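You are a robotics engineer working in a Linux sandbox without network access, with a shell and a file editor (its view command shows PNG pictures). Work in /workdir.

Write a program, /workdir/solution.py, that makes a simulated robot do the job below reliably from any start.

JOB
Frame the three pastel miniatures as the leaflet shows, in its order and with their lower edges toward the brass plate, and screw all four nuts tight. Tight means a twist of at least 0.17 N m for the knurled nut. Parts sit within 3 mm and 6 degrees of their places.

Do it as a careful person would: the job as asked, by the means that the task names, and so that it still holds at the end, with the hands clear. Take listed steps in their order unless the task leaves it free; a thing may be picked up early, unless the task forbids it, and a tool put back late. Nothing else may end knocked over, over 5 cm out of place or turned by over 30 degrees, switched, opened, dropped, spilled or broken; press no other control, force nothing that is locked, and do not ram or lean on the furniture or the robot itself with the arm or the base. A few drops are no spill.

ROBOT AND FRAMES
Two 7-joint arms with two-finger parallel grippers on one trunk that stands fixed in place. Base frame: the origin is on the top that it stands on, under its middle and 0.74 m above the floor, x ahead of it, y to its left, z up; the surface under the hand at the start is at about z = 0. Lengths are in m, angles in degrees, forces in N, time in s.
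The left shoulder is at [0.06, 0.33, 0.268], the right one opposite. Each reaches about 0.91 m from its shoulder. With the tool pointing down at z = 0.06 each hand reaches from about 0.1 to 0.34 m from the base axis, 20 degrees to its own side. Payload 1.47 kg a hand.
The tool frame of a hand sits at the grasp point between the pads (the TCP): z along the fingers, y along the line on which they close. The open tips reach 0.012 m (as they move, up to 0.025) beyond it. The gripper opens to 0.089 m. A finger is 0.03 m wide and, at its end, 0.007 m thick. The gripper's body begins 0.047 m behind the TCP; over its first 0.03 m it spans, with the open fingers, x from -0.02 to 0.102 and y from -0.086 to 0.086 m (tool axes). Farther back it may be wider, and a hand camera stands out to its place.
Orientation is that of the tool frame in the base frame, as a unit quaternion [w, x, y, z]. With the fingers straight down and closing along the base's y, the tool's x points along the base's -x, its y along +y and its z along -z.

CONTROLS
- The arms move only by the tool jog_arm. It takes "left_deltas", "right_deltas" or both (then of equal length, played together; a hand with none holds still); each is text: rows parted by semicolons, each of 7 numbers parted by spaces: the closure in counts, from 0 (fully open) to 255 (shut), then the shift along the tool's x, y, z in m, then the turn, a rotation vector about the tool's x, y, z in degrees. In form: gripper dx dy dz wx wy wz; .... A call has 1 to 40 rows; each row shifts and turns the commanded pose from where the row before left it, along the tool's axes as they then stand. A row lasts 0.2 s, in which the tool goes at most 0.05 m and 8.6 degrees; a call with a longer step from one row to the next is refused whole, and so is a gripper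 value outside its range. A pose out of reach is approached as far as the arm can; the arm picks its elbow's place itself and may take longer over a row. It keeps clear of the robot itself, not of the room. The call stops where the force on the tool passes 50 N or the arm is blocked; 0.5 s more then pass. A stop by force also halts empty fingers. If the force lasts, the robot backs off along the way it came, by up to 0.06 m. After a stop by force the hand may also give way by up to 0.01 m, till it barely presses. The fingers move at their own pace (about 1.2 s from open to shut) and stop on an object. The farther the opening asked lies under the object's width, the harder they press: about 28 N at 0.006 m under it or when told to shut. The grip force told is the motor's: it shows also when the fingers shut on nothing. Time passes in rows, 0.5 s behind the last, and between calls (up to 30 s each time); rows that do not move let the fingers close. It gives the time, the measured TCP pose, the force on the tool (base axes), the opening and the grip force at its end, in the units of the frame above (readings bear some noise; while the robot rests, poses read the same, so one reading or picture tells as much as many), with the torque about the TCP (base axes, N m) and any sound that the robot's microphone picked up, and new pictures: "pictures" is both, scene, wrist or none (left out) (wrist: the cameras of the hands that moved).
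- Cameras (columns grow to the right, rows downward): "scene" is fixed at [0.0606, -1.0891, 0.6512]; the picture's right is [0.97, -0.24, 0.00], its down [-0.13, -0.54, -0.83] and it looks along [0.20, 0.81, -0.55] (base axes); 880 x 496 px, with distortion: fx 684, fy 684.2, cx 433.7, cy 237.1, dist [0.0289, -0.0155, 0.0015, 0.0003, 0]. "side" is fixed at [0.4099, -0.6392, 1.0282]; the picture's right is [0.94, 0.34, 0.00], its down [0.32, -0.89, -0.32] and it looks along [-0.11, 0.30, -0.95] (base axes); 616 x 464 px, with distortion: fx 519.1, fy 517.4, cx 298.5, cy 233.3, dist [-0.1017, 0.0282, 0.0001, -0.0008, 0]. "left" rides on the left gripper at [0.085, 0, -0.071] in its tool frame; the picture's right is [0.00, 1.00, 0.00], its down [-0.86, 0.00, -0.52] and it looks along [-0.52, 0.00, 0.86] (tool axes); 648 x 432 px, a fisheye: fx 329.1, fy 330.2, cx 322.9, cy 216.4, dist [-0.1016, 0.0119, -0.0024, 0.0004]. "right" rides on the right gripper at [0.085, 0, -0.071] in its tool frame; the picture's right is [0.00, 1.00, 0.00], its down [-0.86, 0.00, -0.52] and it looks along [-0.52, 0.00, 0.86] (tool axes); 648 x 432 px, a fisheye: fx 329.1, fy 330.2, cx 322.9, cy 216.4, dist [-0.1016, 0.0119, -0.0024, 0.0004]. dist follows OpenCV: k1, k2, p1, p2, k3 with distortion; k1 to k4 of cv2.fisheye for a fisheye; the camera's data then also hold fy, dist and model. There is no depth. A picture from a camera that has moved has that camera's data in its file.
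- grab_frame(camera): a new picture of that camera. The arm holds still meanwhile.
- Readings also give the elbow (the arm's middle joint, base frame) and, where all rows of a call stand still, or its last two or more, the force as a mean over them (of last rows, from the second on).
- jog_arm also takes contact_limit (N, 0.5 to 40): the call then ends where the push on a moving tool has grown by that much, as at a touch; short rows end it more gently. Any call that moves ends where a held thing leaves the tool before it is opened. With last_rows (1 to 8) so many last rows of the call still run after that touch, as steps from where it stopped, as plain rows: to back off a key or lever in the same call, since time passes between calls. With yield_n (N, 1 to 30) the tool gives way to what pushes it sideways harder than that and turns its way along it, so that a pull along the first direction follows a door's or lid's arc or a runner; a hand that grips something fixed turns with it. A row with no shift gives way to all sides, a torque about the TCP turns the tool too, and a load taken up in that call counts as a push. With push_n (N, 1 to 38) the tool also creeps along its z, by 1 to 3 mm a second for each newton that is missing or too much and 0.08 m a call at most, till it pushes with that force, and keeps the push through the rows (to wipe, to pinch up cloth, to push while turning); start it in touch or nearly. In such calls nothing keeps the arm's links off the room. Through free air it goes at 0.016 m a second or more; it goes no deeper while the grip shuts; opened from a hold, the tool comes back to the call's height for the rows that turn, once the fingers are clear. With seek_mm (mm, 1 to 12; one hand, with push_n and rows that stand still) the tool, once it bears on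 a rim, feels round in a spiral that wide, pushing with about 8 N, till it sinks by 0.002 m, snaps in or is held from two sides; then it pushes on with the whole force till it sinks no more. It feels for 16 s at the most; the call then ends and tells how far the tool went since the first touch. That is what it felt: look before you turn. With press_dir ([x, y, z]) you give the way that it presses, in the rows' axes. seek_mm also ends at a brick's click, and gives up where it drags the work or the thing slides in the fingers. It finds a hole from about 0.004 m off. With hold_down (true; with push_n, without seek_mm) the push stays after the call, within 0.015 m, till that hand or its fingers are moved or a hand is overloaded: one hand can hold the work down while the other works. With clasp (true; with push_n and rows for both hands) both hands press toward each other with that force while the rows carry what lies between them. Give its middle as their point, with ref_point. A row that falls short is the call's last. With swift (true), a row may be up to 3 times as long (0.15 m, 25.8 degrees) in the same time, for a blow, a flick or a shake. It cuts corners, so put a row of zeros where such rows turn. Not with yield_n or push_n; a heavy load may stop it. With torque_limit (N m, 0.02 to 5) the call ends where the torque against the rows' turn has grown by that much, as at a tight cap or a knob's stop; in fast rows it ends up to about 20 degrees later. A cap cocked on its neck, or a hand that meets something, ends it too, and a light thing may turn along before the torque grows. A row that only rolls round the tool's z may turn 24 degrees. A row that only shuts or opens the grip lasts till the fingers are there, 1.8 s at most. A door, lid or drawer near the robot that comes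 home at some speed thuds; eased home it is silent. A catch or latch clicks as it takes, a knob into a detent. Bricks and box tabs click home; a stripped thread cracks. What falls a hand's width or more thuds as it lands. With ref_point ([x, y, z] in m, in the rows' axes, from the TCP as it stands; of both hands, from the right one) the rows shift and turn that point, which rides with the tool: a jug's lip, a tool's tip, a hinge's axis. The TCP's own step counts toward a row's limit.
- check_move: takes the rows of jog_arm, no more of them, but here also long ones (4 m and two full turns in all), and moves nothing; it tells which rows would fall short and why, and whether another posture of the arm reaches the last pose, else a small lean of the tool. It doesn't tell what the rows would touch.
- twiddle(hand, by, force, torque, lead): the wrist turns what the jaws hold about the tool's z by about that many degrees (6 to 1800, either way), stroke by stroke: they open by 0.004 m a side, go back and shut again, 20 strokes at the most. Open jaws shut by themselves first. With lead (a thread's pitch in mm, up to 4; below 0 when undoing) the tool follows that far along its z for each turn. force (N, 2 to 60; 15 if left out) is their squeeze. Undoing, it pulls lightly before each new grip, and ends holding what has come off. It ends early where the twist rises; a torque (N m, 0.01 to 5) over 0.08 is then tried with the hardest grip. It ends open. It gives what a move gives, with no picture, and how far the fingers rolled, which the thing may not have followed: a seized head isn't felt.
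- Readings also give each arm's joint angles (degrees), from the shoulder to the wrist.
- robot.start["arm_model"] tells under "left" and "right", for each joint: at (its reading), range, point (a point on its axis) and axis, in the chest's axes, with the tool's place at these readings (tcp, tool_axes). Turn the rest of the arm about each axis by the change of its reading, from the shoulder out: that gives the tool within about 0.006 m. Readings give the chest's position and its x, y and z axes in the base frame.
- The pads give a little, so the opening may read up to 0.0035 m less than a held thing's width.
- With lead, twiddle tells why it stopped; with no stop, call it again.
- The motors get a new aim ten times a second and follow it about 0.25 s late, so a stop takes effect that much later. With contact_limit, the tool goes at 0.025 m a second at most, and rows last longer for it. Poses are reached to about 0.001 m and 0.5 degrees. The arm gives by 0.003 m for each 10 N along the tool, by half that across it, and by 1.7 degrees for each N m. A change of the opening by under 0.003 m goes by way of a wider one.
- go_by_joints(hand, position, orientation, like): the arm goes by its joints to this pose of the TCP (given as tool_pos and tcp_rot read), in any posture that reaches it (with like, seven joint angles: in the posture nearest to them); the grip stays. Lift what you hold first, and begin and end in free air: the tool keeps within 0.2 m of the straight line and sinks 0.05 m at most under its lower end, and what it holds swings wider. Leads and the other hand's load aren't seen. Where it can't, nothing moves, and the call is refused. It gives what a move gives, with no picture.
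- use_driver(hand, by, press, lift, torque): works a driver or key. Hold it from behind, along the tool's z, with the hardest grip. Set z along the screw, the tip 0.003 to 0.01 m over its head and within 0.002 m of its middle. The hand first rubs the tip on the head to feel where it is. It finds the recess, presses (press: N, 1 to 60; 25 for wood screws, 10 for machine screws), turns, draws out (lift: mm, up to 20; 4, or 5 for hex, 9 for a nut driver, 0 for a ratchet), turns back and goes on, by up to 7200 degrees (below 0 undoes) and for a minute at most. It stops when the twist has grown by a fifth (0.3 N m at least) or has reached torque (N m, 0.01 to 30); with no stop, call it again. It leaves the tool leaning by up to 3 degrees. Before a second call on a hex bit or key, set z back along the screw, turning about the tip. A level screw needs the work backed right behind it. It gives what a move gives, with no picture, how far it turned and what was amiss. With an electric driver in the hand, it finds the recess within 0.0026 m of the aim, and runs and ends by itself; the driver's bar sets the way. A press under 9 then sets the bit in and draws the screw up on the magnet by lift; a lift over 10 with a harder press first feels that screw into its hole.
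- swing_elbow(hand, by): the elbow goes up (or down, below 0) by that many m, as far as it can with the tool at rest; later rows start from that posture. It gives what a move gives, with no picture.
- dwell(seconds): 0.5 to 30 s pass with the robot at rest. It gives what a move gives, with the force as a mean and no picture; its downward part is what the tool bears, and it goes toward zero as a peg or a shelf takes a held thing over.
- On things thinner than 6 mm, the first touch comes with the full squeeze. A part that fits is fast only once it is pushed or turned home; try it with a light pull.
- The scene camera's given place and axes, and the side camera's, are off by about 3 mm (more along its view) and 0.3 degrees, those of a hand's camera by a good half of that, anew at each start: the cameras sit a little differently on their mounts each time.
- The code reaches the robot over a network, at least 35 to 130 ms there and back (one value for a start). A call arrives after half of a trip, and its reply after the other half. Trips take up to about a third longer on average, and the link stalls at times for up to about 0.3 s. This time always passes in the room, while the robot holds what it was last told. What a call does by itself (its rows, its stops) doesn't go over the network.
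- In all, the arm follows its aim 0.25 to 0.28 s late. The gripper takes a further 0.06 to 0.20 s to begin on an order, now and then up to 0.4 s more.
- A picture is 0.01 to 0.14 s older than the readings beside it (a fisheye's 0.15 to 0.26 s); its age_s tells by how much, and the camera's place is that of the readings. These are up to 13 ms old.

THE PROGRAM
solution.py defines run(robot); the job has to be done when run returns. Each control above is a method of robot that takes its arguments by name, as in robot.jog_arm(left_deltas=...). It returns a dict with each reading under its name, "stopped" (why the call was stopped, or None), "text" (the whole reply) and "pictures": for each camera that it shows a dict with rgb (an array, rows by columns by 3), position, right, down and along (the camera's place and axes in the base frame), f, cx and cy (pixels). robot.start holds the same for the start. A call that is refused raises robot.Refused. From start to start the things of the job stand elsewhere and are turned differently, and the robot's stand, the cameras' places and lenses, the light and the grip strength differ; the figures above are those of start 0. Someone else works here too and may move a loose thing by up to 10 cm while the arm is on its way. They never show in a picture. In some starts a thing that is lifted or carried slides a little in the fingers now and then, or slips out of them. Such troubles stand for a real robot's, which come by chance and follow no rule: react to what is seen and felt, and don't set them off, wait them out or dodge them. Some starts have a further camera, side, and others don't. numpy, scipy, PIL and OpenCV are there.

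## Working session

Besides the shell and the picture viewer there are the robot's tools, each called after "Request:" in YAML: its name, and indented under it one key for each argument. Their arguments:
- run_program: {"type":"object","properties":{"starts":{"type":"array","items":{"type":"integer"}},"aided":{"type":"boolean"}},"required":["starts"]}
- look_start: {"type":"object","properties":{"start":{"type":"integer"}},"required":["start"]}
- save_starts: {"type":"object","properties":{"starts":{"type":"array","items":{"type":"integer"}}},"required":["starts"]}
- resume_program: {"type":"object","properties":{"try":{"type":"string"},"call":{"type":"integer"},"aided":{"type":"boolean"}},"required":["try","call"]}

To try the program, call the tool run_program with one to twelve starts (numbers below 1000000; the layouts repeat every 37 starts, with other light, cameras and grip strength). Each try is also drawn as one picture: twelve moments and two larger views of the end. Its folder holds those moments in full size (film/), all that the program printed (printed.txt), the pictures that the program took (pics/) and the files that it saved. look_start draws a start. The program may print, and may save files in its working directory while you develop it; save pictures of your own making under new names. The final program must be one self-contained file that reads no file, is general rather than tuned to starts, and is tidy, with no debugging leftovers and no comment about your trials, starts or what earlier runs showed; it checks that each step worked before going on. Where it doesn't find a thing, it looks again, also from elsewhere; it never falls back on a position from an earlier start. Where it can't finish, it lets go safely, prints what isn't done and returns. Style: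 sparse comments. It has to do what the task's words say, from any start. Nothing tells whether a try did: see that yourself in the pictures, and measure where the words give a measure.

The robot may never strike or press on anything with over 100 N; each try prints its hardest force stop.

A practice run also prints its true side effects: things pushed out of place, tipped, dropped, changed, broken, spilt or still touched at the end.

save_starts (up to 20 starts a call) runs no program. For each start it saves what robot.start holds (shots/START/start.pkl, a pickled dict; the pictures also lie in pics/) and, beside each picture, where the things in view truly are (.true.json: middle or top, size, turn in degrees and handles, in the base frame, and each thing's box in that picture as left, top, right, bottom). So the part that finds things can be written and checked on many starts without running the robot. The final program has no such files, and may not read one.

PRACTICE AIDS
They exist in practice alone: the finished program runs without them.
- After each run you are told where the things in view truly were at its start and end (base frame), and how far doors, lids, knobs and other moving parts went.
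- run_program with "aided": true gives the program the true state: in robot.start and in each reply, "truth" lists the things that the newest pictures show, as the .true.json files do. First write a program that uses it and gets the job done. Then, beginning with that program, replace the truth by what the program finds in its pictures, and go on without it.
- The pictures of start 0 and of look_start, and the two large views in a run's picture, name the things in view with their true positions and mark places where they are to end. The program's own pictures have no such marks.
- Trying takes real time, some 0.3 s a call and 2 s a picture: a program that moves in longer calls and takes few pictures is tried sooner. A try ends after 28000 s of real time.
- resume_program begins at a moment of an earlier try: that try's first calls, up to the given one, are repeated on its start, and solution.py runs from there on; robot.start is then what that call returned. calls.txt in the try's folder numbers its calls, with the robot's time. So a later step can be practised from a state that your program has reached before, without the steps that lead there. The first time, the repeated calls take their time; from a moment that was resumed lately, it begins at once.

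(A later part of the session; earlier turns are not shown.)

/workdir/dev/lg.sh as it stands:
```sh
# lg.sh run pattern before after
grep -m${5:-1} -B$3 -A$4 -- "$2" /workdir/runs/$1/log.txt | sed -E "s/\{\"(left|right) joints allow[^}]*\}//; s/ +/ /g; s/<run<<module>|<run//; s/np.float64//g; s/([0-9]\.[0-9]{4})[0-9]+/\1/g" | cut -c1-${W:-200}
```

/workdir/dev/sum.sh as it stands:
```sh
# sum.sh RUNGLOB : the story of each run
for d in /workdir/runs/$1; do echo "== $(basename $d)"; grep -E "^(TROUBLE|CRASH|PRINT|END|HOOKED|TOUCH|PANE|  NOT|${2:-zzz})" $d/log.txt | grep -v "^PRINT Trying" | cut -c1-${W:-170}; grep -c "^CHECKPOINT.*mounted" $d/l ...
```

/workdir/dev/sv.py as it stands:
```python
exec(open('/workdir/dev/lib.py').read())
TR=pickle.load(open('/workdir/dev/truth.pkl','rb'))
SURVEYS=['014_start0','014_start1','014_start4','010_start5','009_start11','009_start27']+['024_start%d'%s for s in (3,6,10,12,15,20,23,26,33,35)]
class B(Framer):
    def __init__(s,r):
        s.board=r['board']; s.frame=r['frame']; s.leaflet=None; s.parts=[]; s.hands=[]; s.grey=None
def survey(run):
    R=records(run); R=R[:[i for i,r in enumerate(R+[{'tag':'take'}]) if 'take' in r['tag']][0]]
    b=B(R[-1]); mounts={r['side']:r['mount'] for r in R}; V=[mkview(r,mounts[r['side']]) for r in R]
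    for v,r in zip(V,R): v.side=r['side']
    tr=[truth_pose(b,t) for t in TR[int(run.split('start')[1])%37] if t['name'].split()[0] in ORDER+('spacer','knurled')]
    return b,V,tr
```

```bash
cd /workdir
grep -v "^    " runs/025_start0/log.txt | grep -v "^  loose\|CHECK\|^  >" | cut -c1-150 | sed -E 's/ +/ /g'; grep -h "twi #" runs/025_start0/log.txt | sed -E "s/\{[\"'](left|right) joints allow[^}]*\}//; s/ +/ /g" | cut -c1-190;  W=170 sh dev/lg.sh 025_start5 "slipped" 8 1
```

```text
 pane found True off [-0.4 -0.4 0. ] yaw 180/0 tilt 0/0
PANE [ 0.65 0.18 -0. 0. -0. -0.02] BOARD [ 0.34 -0.17 0. -0. 0. -0.06] True
MOUNT sunset
 located sunset off [ 0.5 -0.7 -0.1] yaw -121/-121 tilt 7/7
 located sunset off [ 0.5 -0.7 0.1] yaw -121/-121 tilt 7/7
TOOK sunset right -15 2.5 True
 gauged [ 0.81 0.17 -0.04 0.05 0.17 -0.1 ] off [ 0.6 -0.1 0.3] yaw -90/-90 tilt 0/0
 gauged [ 2.89 0.03 -2.33 -0.15 -1.69 0.12] off [ 0.1 -3.4 -1.8] yaw -90/-90 tilt 1/0
MOUNT birch
 located birch off [ 0. -0.2 -0.5] yaw -100/-100 tilt 0/0
 located birch off [ 0. -0.1 -0.5] yaw -100/-100 tilt 0/0
TOOK birch right 0 0.5 True
 gauged [ 0.09 -0.34 0.82 0.31 -0.01 -0.07] off [-0.3 0. 0.3] yaw -90/-90 tilt 0/0
 gauged [ 0.05 0.01 -0.09 -0.17 -0.02 -0.03] off [-0.4 -0.3 0.1] yaw -90/-90 tilt 0/0
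 NOT SITTING sunset off [-1.1 -4.1 -1.5] yaw -90/-90 tilt 0/3
MOUNT moonlight
 located moonlight off [-0.2 -0.3 -0.5] yaw -90/-90 tilt 0/0
 located moonlight off [-0.3 -0.3 -0.5] yaw -90/-90 tilt 0/0
TOOK moonlight right 0 0.5 True
 gauged [ 0.09 -0.43 -0.01 0.04 -0.02 -0.03] off [ 0. -0.2 0. ] yaw -90/-90 tilt 0/0
 gauged [ 0.03 -0.09 -0.11 -0.08 0. -0.03] off [-0.8 -0.4 -0.4] yaw -90/-90 tilt 0/0
MOUNT bar
 located bar off [ 0.2 -0.1 -0.5] yaw 78/-102 tilt 0/0
 located bar off [ 0.4 -0.1 -0.5] yaw 77/-102 tilt 0/0
TOOK bar right 0 0.5 True
 gauged [ 0.12 0.05 -0.04 -0.35 0. -0.16] off [-0.4 0.1 0.1] yaw -91/90 tilt 0/0
 gauged [-0.04 -0.32 -0.51 -0.42 0.02 0.04] off [-0.4 0.5 -0.3] yaw -90/90 tilt 0/0
MOUNT bar
 located bar off [ 0.2 -0.4 -0.5] yaw 31/31 tilt 0/0
 located bar off [ 0.3 -0.5 -0.5] yaw 31/31 tilt 0/0
TOOK bar right 0 0.5 True
 gauged [ 0.13 -0.74 0.23 -0.68 0.01 -0.07] off [-0.2 -0.2 -0.7] yaw -90/-90 tilt 1/0
 gauged [ 0.02 0.04 0.08 0.05 -0.03 -0.03] off [-0.4 -0.1 -0.2] yaw -90/-90 tilt 0/1
MOUNT pane
 pane found True off [-0.3 -0.1 0. ] yaw -180/0 tilt 0/0
TOOK pane left 20
 watched [ 0.07 12.45 -1.82 -0.18 -0.43 -0.15] off [10.7 0.3 -3.3] yaw -90/-91 tilt 12/13
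 watched [ -0.22 -12.11 -0.21 -0.28 0.05 -0.9 ] off [-1.2 0.6 -1. ] yaw -91/-91 tilt 12/13
HOOKED True
TOUCH height -1.5071766346616555e-05
MOUNT nut
 located nut off [-0. -0. -0.] yaw -90/-7 tilt 0/0
 located nut off [-0.1 0.1 0. ] yaw -90/-7 tilt 0/0
TOOK nut right 0 0.5 True
 gauged [-0.62 -0.08 0.7 0.01 -0.04 -0. ] off [ 0.3 0. -0.1] yaw -90/-7 tilt 0/0
 gauged [ 0.09 -0.03 0.12 -0.01 -0.13 0. ] off [-0.3 0.9 -0.1] yaw -90/-7 tilt 0/0
MOUNT nut
 located nut off [-0.3 0.1 -0. ] yaw -90/-168 tilt 0/0
 located nut off [-0.3 0.4 0. ] yaw -90/-168 tilt 0/0
TOOK nut right 0 0.5 True
 gauged [-0.35 -0.12 -0.45 0.01 -0.4 -0. ] off [0.1 0.7 0.3] yaw -90/-167 tilt 0/0
 gauged [ 0.05 -0.04 0.06 -0.01 0.05 -0. ] off [ 0.2 -0.1 0.2] yaw -90/-167 tilt 0/0
MOUNT nut
 located nut off [-0. 0.1 0. ] yaw -90/-121 tilt 0/0
 located nut off [-0.2 0.2 0. ] yaw -90/-121 tilt 0/0
TOOK nut right 0 0.5 True
 gauged [-0.63 -0.11 -0.12 0.02 -0.42 -0. ] off [-0.7 -0.1 -0. ] yaw -90/-120 tilt 1/0
 gauged [-0.2 -0.02 -0.18 0.01 0.06 -0. ] off [-0.1 0.5 0.1] yaw -90/-121 tilt 0/1
MOUNT nut
 located nut off [ 0.2 -0. -0. ] yaw -90/40 tilt 0/0
 located nut off [-0. -0.1 0. ] yaw -90/40 tilt 0/0
TOOK nut right -15 1.7 False
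 gauged [-0.16 -0.92 0.58 0.06 -0.06 -0. ] off [ 0.3 -0.3 0.2] yaw -0/130 tilt 0/0
 located nut off [ 0.3 0.5 -0. ] yaw -0/130 tilt 0/0
 located nut off [0.1 0.3 0. ] yaw -0/130 tilt 0/0
TOOK nut right 0 0.5 True
 gauged [ 0.26 -0.1 -0.51 0.02 -0.15 0. ] off [ 0.1 -0.2 0.8] yaw -90/41 tilt 0/0
 gauged [-0.02 -0.03 -0.04 0.03 0.07 -0. ] off [-0.8 0.8 0.6] yaw -91/40 tilt 0/0
TROUBLE in screw_on the frame cannot be made out
PRINT Trying again: the frame cannot be made out.
 gauged [ 0.12 0.02 0.14 -0. 0.28 -0. ] off [-0.2 0.2 1. ] yaw 0/130 tilt 0/0
 located nut off [-0.4 0.2 0. ] yaw 0/130 tilt 0/0
 located nut off [-0.5 0.2 0. ] yaw 0/130 tilt 0/0
TOOK nut right 0 0.5 True
 gauged [ 0.15 -0.09 -0.6 0.01 -0.22 -0. ] off [-0.4 0.4 0.7] yaw -91/38 tilt 0/0
 gauged [-0.09 -0.03 -0.09 0.01 -0.07 0. ] off [ 0.1 0.8 -0.3] yaw -91/38 tilt 0/0
END real 1528s
 r twi #292 500s [ 0.3824 -0.1318 0.0725] o0.0375 F [0.8, 0.2, 0.1] {'fingers rolled': 900.0, 'strokes': 6} tighten<screw_on<mount
 r twi #293 562s [ 0.3818 -0.1316 0.0702] o0.0381 F [0.2, -0.8, -0.3] {'fingers rolled': 900.0, 'strokes': 6} tighten<screw_on<mount
 r twi #294 589s [ 0.3815 -0.1312 0.0691] o0.0381 F [0.2, -0.4, 0.0] {'fingers rolled': 360.0, 'strokes': 3} tighten<screw_on<mount
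 r twi #295 609s [ 0.3814 -0.1312 0.0691] o0.0381 F [-0.2, -0.2, 0.1] the twist at the wrist rose to the torque asked for {'fingers rolled': 16.0, 'strokes': 2} tighten<screw_on<mount
 r twi #324 707s [ 0.4726 -0.3686 0.0723] o0.0378 F [-0.1, 0.6, 0.6] {'fingers rolled': 900.0, 'strokes': 6} tighten<screw_on<mount
 r twi #325 769s [ 0.4724 -0.3692 0.0691] o0.0378 F [0.2, 0.8, -0.2] {'fingers rolled': 900.0, 'strokes': 6} tighten<screw_on<mount
 r twi #326 797s [ 0.4718 -0.3683 0.0683] o0.0378 F [-0.2, 0.2, 0.0] {'fingers rolled': 360.0, 'strokes': 3} tighten<screw_on<mount
 r twi #327 810s [ 0.472 -0.3684 0.0682] o0.0378 F [0.0, 0.0, -0.7] the twist at the wrist rose to the torque asked for {'fingers rolled': 1.0, 'strokes': 2} tighten<screw_on<mount
 r twi #356 910s [ 0.3783 -0.3682 0.0728] o0.0380 F [0.4, 0.7, -0.5] {'fingers rolled': 900.0, 'strokes': 7} tighten<screw_on<mount
 r twi #357 974s [ 0.3777 -0.3684 0.0708] o0.0380 F [0.4, 0.4, 0.0] {'fingers rolled': 900.0, 'strokes': 7} tighten<screw_on<mount
 r twi #358 1003s [ 0.3777 -0.3692 0.0695] o0.0380 F [0.0, 0.8, -0.6] {'fingers rolled': 360.0, 'strokes': 4} tighten<screw_on<mount
 r twi #359 1015s [ 0.3772 -0.3695 0.0694] o0.0380 F [-0.2, -0.1, 0.2] the twist at the wrist rose to the torque asked for {'fingers rolled': 10.0, 'strokes': 2} tighten<screw_on<mount
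 r twi #452 1216s [ 0.4704 -0.1318 0.0738] o0.0380 F [0.7, 0.2, 0.6] {'fingers rolled': 900.0, 'strokes': 6} tighten<screw_on<mount
 r twi #453 1277s [ 0.4701 -0.1317 0.0717] o0.0380 F [0.0, 0.1, -0.6] {'fingers rolled': 900.0, 'strokes': 6} tighten<screw_on<mount
 r twi #454 1305s [ 0.47 -0.132 0.0706] o0.0380 F [0.8, -0.4, -0.6] {'fingers rolled': 360.0, 'strokes': 3} tighten<screw_on<mount
 r twi #455 1318s [ 0.4701 -0.1319 0.0706] o0.0380 F [0.7, 0.4, 0.1] the twist at the wrist rose to the torque asked for {'fingers rolled': 10.0, 'strokes': 2} tighten<screw_on<mount
 view 17 r look<take<mount<assemble
 located sunset off [-0.3 -0.5 0.3] yaw -17/-17 tilt 7/7
 r jog #63 92s [ 0.3069 -0.328 0.0575] o0.0760 F [-0.5, 0.4, -0.4] follow<move<take
 r jog #64 95s [ 0.309 -0.3262 0.0322] o0.0760 F [0.5, 0.2, -0.1] feel<take<mount
 r jog #65 97s [ 0.309 -0.3262 0.0324] o0.0541 F [-0.2, -0.5, 0.2] follow<open<take
 r jog #66 99s [ 0.3079 -0.3266 0.1118] o0.0541 F [-0.3, -0.1, -1.8] follow<move<take
TOOK sunset right 0 0.5 True
 > insert
 !! r jog_arm the sunset slipped out of the fingers follow<move<carry<line_up o 0.0438 [ 0.5021 -0.1739 0.1075]
TROUBLE in insert the sunset slipped out of the fingers
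```

View /workdir/runs/025_start0/film.png

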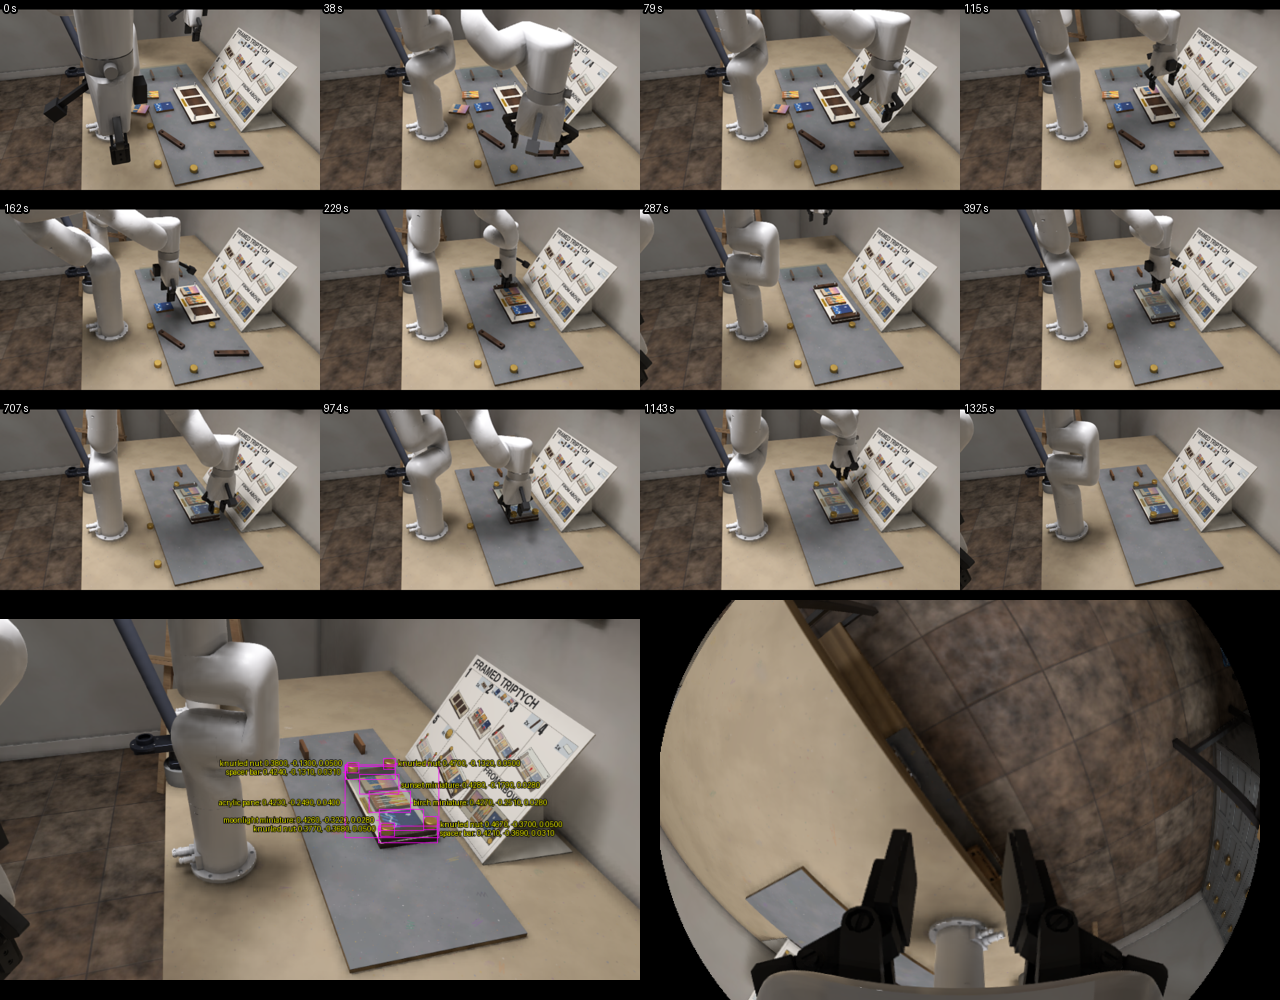

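```bash
cd /workdir; wc -l dev/*.py; cat dev/p0_head.py dev/p1_geom.py dev/p2_kin.py
```

```text
     9 dev/aid.py
    36 dev/base0.py
    84 dev/dbg.py
    14 dev/e10.py
    13 dev/e11.py
    14 dev/e6.py
    41 dev/e7.py
    31 dev/e8.py
     8 dev/e9.py
    73 dev/lib.py
    10 dev/loc.py
    18 dev/mont.py
    28 dev/p0_head.py
   132 dev/p1_geom.py
   134 dev/p2_kin.py
    67 dev/p3_cam.py
   243 dev/p4_fit.py
   142 dev/p5_parts.py
   212 dev/p6_hand.py
   240 dev/p7_bench.py
   180 dev/p7_scout.py
   328 dev/p8_handle.py
   261 dev/p9_job.py
     7 dev/rectfn.py
    12 dev/sv.py
    46 dev/t_ba.py
    13 dev/t_ba2.py
    17 dev/t_chart.py
     7 dev/t_clr.py
    14 dev/t_dist.py
    14 dev/t_kin.py
    27 dev/t_m.py
    27 dev/t_mast.py
    39 dev/t_pane.py
    35 dev/t_plan.py
    12 dev/t_pn.py
    16 dev/t_rect.py
    10 dev/t_side.py
    13 dev/t_spot.py
    26 dev/t_val.py
    34 dev/trace.py
  2687 total
"""Frames three miniatures: sets them into their windows, adds the spacer bars and the pane, tightens the nuts."""
import contextlib
import copy
import itertools

import cv2
import numpy as np
from scipy.spatial.transform import Rotation

X, Y, Z = np.eye(3)

# Lengths in m, angles in degrees. A part's origin is the middle of its top face, with x across it and y
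# toward its upper edge. The frame's origin is on its mat: x along the windows, y away from the brass plate.
SIZE = {"miniature": (0.054, 0.076, 0.011), "bar": (0.018, 0.116, 0.013),
        "nut": (0.025, 0.025, 0.016), "pane": (0.26, 0.12, 0.004), "frame": (0.26, 0.12, 0.015)}
ORDER = ("sunset", "birch", "moonlight")
NEEDED = {**dict.fromkeys(ORDER, 1), "bar": 2, "nut": 4}
BOARD_TOP, MAT_TOP, REST_TOP, STUD_TOP = 0.010, 0.025, 0.038, 0.050
WINDOW_X, WINDOW_Y, WINDOW_HALF, WINDOW_DEPTH = (-0.072, 0.0, 0.072), 0.004, (0.029, 0.040), 0.003
STUDS = np.array([[-0.119, -0.045], [0.119, 0.045], [0.119, -0.045], [-0.119, 0.045]])
BOARD_MIDDLE, BOARD_HALF = np.array([0, -0.055]), np.array([0.38, 0.15])
PANE_STAND = (-0.275, -0.055)
OPEN = 0.0889
THREAD_PITCH, THREAD_TURNS, TWIST = 0.001, 6, 0.24


class Trouble(Exception):
    """A step did not go as planned; whoever catches it looks again."""


# ---------------------------------------------------------------- geometry

def unit(v):
    v = np.asarray(v, float)
    return v / np.maximum(np.linalg.norm(v, axis=-1, keepdims=True), 1e-12)


def rot(axis, degrees):
    return cv2.Rodrigues(unit(axis) * np.radians(degrees))[0]


def rotvec(R):
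    return Rotation.from_matrix(R).as_rotvec()


def from_axes(x, y, z):
    return Rotation.from_matrix(np.c_[x, y, z]).as_matrix()


def pose(p=(0, 0, 0), R=None):
    T = np.eye(4)
    T[:3, 3] = p
    if R is not None:
        T[:3, :3] = R
    return T


def inv(T):
    return pose(-T[:3, :3].T @ T[:3, 3], T[:3, :3].T)


def apply(T, points):
    return np.asarray(points, float) @ T[:3, :3].T + T[:3, 3]


def twist(x):
    return pose(x[:3], cv2.Rodrigues(np.array(x[3:6], float))[0])


def shifted(T, d):
    return pose(d) @ T


def raised(T, height):
    return shifted(T, height * Z)


def turned_about(point, axis, degrees):
    return pose(point, rot(axis, degrees)) @ pose(-np.asarray(point, float))


def heading(v):
    return np.degrees(np.arctan2(v[1], v[0]))


def wrapped(degrees):
    return (degrees + 180) % 360 - 180


def tilt_of(T):
    return np.degrees(np.arccos(np.clip(T[2, 2], -1, 1)))


def level(T, z):
    return pose([T[0, 3], T[1, 3], z], rot(Z, heading(T[:3, 0])))


def gap(A, B):
    return np.linalg.norm(A[:3, 3] - B[:3, 3]), np.degrees(np.linalg.norm(rotvec(A[:3, :3].T @ B[:3, :3])))


def between(A, B, share):
    turn = rotvec(A[:3, :3].T @ B[:3, :3])
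    return pose(A[:3, 3] + share * (B[:3, 3] - A[:3, 3]), A[:3, :3] @ cv2.Rodrigues(share * turn)[0])


def downward(yaw):
    """Tool pointing down with its camera toward the given heading."""
    return rot(Z, yaw) @ np.diag([1.0, -1.0, -1.0])


def sheet(T, half_x, half_y, step):
    """Grid of points on the xy plane of T: the first index runs along x, the second along y."""
    x, y = (np.arange(-round(h / step), round(h / step) + 1) * step for h in (half_x, half_y))
    return apply(T, np.stack(np.broadcast_arrays(x[:, None], y[None, :], 0.0), -1))


def capsule(a, b, radius, n):
    """Balls, as rows of x, y, z, radius, from a to b."""
    return np.c_[np.linspace(a, b, n), np.full(n, radius)]


def placed(T, balls):
    return np.c_[apply(T, balls[:, :3]), balls[:, 3]]


def box(T, size):
    """A box that hangs from the top face at T."""
    half = np.array(size) / 2
    return inv(T @ pose([0, 0, -half[2]])), half


def block(T, low, high):
    low, high = np.array(low, float), np.array(high, float)
    return inv(T @ pose((low + high) / 2)), (high - low) / 2


def in_boxes(points, boxes):
    """The points in each box's own axes, and the boxes' half sizes."""
    back, half = (np.array(column) for column in zip(*boxes))
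    return points @ back[:, :3, :3].transpose(0, 2, 1) + back[:, None, :3, 3], half[:, None]


def room_to_boxes(balls, boxes):
    local, half = in_boxes(balls[:, :3], boxes)
    d = np.abs(local) - half
    return (np.linalg.norm(np.maximum(d, 0), axis=2) + np.minimum(d.max(2), 0) - balls[:, 3]).min()


def room_to_balls(a, b):
    squares = (a[:, :3] ** 2).sum(1)[:, None] + (b[:, :3] ** 2).sum(1) - 2 * a[:, :3] @ b[:, :3].T
    return (np.sqrt(np.maximum(squares, 0)) - a[:, None, 3] - b[:, 3]).min()


def behind(eye, points, boxes):
    local, half = in_boxes(np.vstack([eye, points]), boxes)
    way = local[:, 1:] - local[:, :1] + 1e-12
    ends = np.stack([(-half - local[:, :1]) / way, (half - local[:, :1]) / way])
    enter, leave = ends.min(0).max(2), ends.max(0).min(2)
    return ((enter < leave) & (enter < 0.995) & (leave > 0)).any(0)


# ---------------------------------------------------------------- the robot's shape

class Chain:
    def __init__(self, model, chest):
        self.at = np.radians(model["at"])
        self.low, self.high = (np.radians(model["range"]) + [0.05, -0.05]).T
        self.points = apply(chest, model["point"])
        self.axes = unit(np.array(model["axis"]) @ chest[:3, :3].T)
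        self.tool = chest @ pose(model["tcp"], from_axes(*model["tool_axes"]))
        self.cross = np.array([np.cross(np.eye(3), a) for a in self.axes])
        self.square = self.cross @ self.cross
        self.shoulder = self.points[0]
        self.mirror = np.sign(self.axes[0][2])

    def forward(self, q):
        d = (q - self.at)[:, None, None]
        steps = np.tile(np.eye(4), (7, 1, 1))
        steps[:, :3, :3] += np.sin(d) * self.cross + (1 - np.cos(d)) * self.square
        steps[:, :3, 3] = self.points - np.einsum("nij,nj->ni", steps[:, :3, :3], self.points)
        for i in range(1, 7):
            steps[i] = steps[i - 1] @ steps[i]
        points = np.einsum("nij,nj->ni", steps[:, :3, :3], self.points) + steps[:, :3, 3]
        return steps[6] @ self.tool, points, np.einsum("nij,nj->ni", steps[:, :3, :3], self.axes)

    def solve(self, T, seed):
        q, best = np.clip(seed, self.low, self.high), []
        for _ in range(40):
            now, points, axes = self.forward(q)
            e = np.r_[T[:3, 3] - now[:3, 3], 0.3 * cv2.Rodrigues(T[:3, :3] @ now[:3, :3].T)[0].ravel()]
            best.append(np.linalg.norm(e))
            if best[-1] < 3e-4:
                return q
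            if len(best) > 6 and best[-1] > 0.85 * best[-6]:
                break
            J = np.vstack([np.cross(axes, now[:3, 3] - points).T, 0.3 * axes.T])
            for _ in range(2):
                step = J.T @ np.linalg.solve(J @ J.T + (1e-5 + 0.02 * best[-1]) * np.eye(6), e)
                stuck = (q + step < self.low) | (q + step > self.high)
                if not stuck.any():
                    break
                J = J * np.where(stuck, 0.05, 1)
            q = np.clip(q + step / max(1, np.abs(step).max() / 0.5), self.low, self.high)
        return None

    def seeds(self, T):
        """Joint angles to start a search from: the elbow up first, then swung aside."""
        wrist = T[:3, 3] - 0.27 * T[:3, 2] - self.shoulder
        if not 0.15 < np.linalg.norm(wrist) < 0.76:
            return
        ahead, span = heading(wrist), np.hypot(*wrist[:2])
        for elbow, bent in itertools.product((0, 30, -30, 60, -60, 90, -90), (1, -1)):
            q = np.radians([self.mirror * ahead - 0.5 * elbow, np.interp(span, [0.2, 0.45, 0.7], [-5, 15, 60]), elbow,
                            np.interp(span, [0.2, 0.5, 0.7], [165, 125, 70]), 0, 0, 0])
            straight, _, axes = self.forward(q)
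            bend = bent * np.cross(axes[5], straight[:3, 2])
            q[4] = np.arctan2(np.cross(axes[4], bend) @ T[:3, 2], bend @ T[:3, 2])
            if abs(q[4]) > 2.1:
                continue
            q[5] = bent * np.arccos(np.clip(straight[:3, 2] @ T[:3, 2], -1, 1))
            R = self.forward(q)[0][:3, :3].T @ T[:3, :3]
            q[6] = self.mirror * np.arctan2(R[1, 0] - R[0, 1], R[0, 0] + R[1, 1])
            yield q

    def arcs(self, A, B):
        """Runs of tool poses from A to B that swing round the shoulder and turn mainly about the vertical."""
        foot, turn = self.shoulder * [1, 1, 0], Rotation.from_matrix(B[:3, :3] @ A[:3, :3].T).as_quat()
        ends = np.array([[np.hypot(*p[:2]), heading(p), p[2]] for p in (A[:3, 3] - foot, B[:3, 3] - foot)])
        swing = ends[1, 1] - ends[0, 1]
        twisted = wrapped(2 * np.degrees(np.arctan2(turn[2], turn[3])) - swing)
        for (wider, higher), roll in itertools.product(((0, 0), (0, 0.05), (0.08, 0.03), (-0.08, 0.05), (0, 0.12)),
                                                       (twisted, twisted - np.copysign(360, twisted))):
            n = int(max(abs(swing + roll) / 14, abs(roll) / 14, abs(swing) / 6, gap(A, B)[0] / 0.035, 6))
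            tipping, run = pose(R=rot(Z, -swing - roll) @ B[:3, :3]), []
            for share in np.arange(1, n) / n:
                bow = min(1, 4 * share, 4 - 4 * share)
                span, bearing, z = ends[0] + share * (ends[1] - ends[0]) + [bow * wider, 0, bow * higher]
                run.append(pose(foot + rot(Z, bearing) @ [span, 0, z],
                                rot(Z, share * (swing + roll)) @ between(A, tipping, share)[:3, :3]))
            yield run + [B]

    def balls(self, q):
        """The links from the foot to the wrist."""
        T, p, a = self.forward(q)
        up, fore, side = unit(p[2] - p[1]), self.mirror * a[4], self.mirror * a
        wrist = p[6] - T[:3, 2] * (T[:3, 2] @ (p[6] - p[5]))
        bend = p[5] - 0.19 * fore
        ends = np.array([p[0] - 0.26 * Z, p[0], p[1], p[1] + 0.06 * side[1], p[1] + 0.06 * side[1] + 0.07 * up, p[2],
                         p[3], p[3] - 0.07 * side[3], p[3] - 0.07 * side[3], bend, bend, p[5] - 0.045 * side[5],
                         p[5], wrist, wrist, T[:3, 3] - 0.16 * T[:3, 2]])
        link = LINKS[:, 0].astype(int)
        return T, np.c_[ends[2 * link] + LINKS[:, 1:2] * (ends[2 * link + 1] - ends[2 * link]), LINKS[:, 2]]


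LINKS = np.array([(link, share, radius) for link, (radius, n) in enumerate(
    [(0.055, 7), (0.062, 2), (0.06, 5), (0.058, 2), (0.055, 4), (0.045, 6), (0.046, 3), (0.043, 3)])
    for share in np.linspace(0, 1, n)])
MAST = np.vstack([capsule([0, 0, 0.1], [-0.155, 0, 0.72], 0.022, 22), [[0.012, 0, 0.01, 0.052], [-0.1, 0, 0.9, 0.15]],
                  capsule([-0.09, 0, 0.09], [0.06, 0, 0.09], 0.035, 6)])
MOUNT = pose([0.085, 0, -0.071], from_axes([0, 1, 0], [-0.8564, 0, -0.5163], [-0.5163, 0, 0.8564]))


def linkage(opening):
    return np.arcsin((np.clip(opening, 0, OPEN) / 2 - 0.009) / 0.055)


def reach(opening):
    """How far the finger tips stand out beyond the TCP."""
    return 0.055 * np.cos(linkage(opening)) - 0.0298


def hand_balls(opening):
    """Fingers, gripper body and camera in the tool frame."""
    tip, pad, knee = reach(opening), opening / 2, linkage(opening) + 0.452
    half = [capsule([-0.0115, pad + 0.0035, tip - back], [0.0115, pad + 0.0035, tip - back], 0.0035, 5)
            for back in (0.0035, 0.009, 0.015)]
    half += [capsule([-0.008, pad + 0.007, tip - back], [0.008, pad + 0.007, tip - back], 0.007, 3)
             for back in (0.024, 0.034)]
    half.append(capsule([-0.008, pad + 0.018, tip - 0.05], [0.008, pad + 0.018, tip - 0.05], 0.011, 2))
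    y, z = 0.035 + 0.0503 * np.sin(knee), 0.0503 * np.cos(knee) - 0.0909
    half.append(capsule([-0.01, y, z], [0.01, y, z], 0.0065, 3))
    half.append(capsule([0, 0.016, -0.1], [0, 0.008, -0.15], 0.037, 3))
    half = np.vstack(half)
    return np.vstack([half, half * [1, -1, 1, 1], capsule([0.089, 0, -0.078], [0.045, 0, -0.14], 0.019, 4),
                      [[0.089, 0.008, -0.075, 0.019], [0.089, -0.008, -0.075, 0.019], [-0.05, 0, -0.15, 0.028]]])


def part_balls(kind):
    w, l, t = SIZE[kind]
    if kind == "nut":
        return np.array([[0.005 * np.cos(a), 0.005 * np.sin(a), -t / 2, t / 2] for a in np.arange(6) * np.pi / 3])
    x, y = (np.linspace(-1, 1, int(np.ceil(s / max(t, 0.02))) + 1) * (s - t) / 2 for s in (w, l))
    return np.array([[a, b, -t / 2, t / 2] for a in x for b in y])
```

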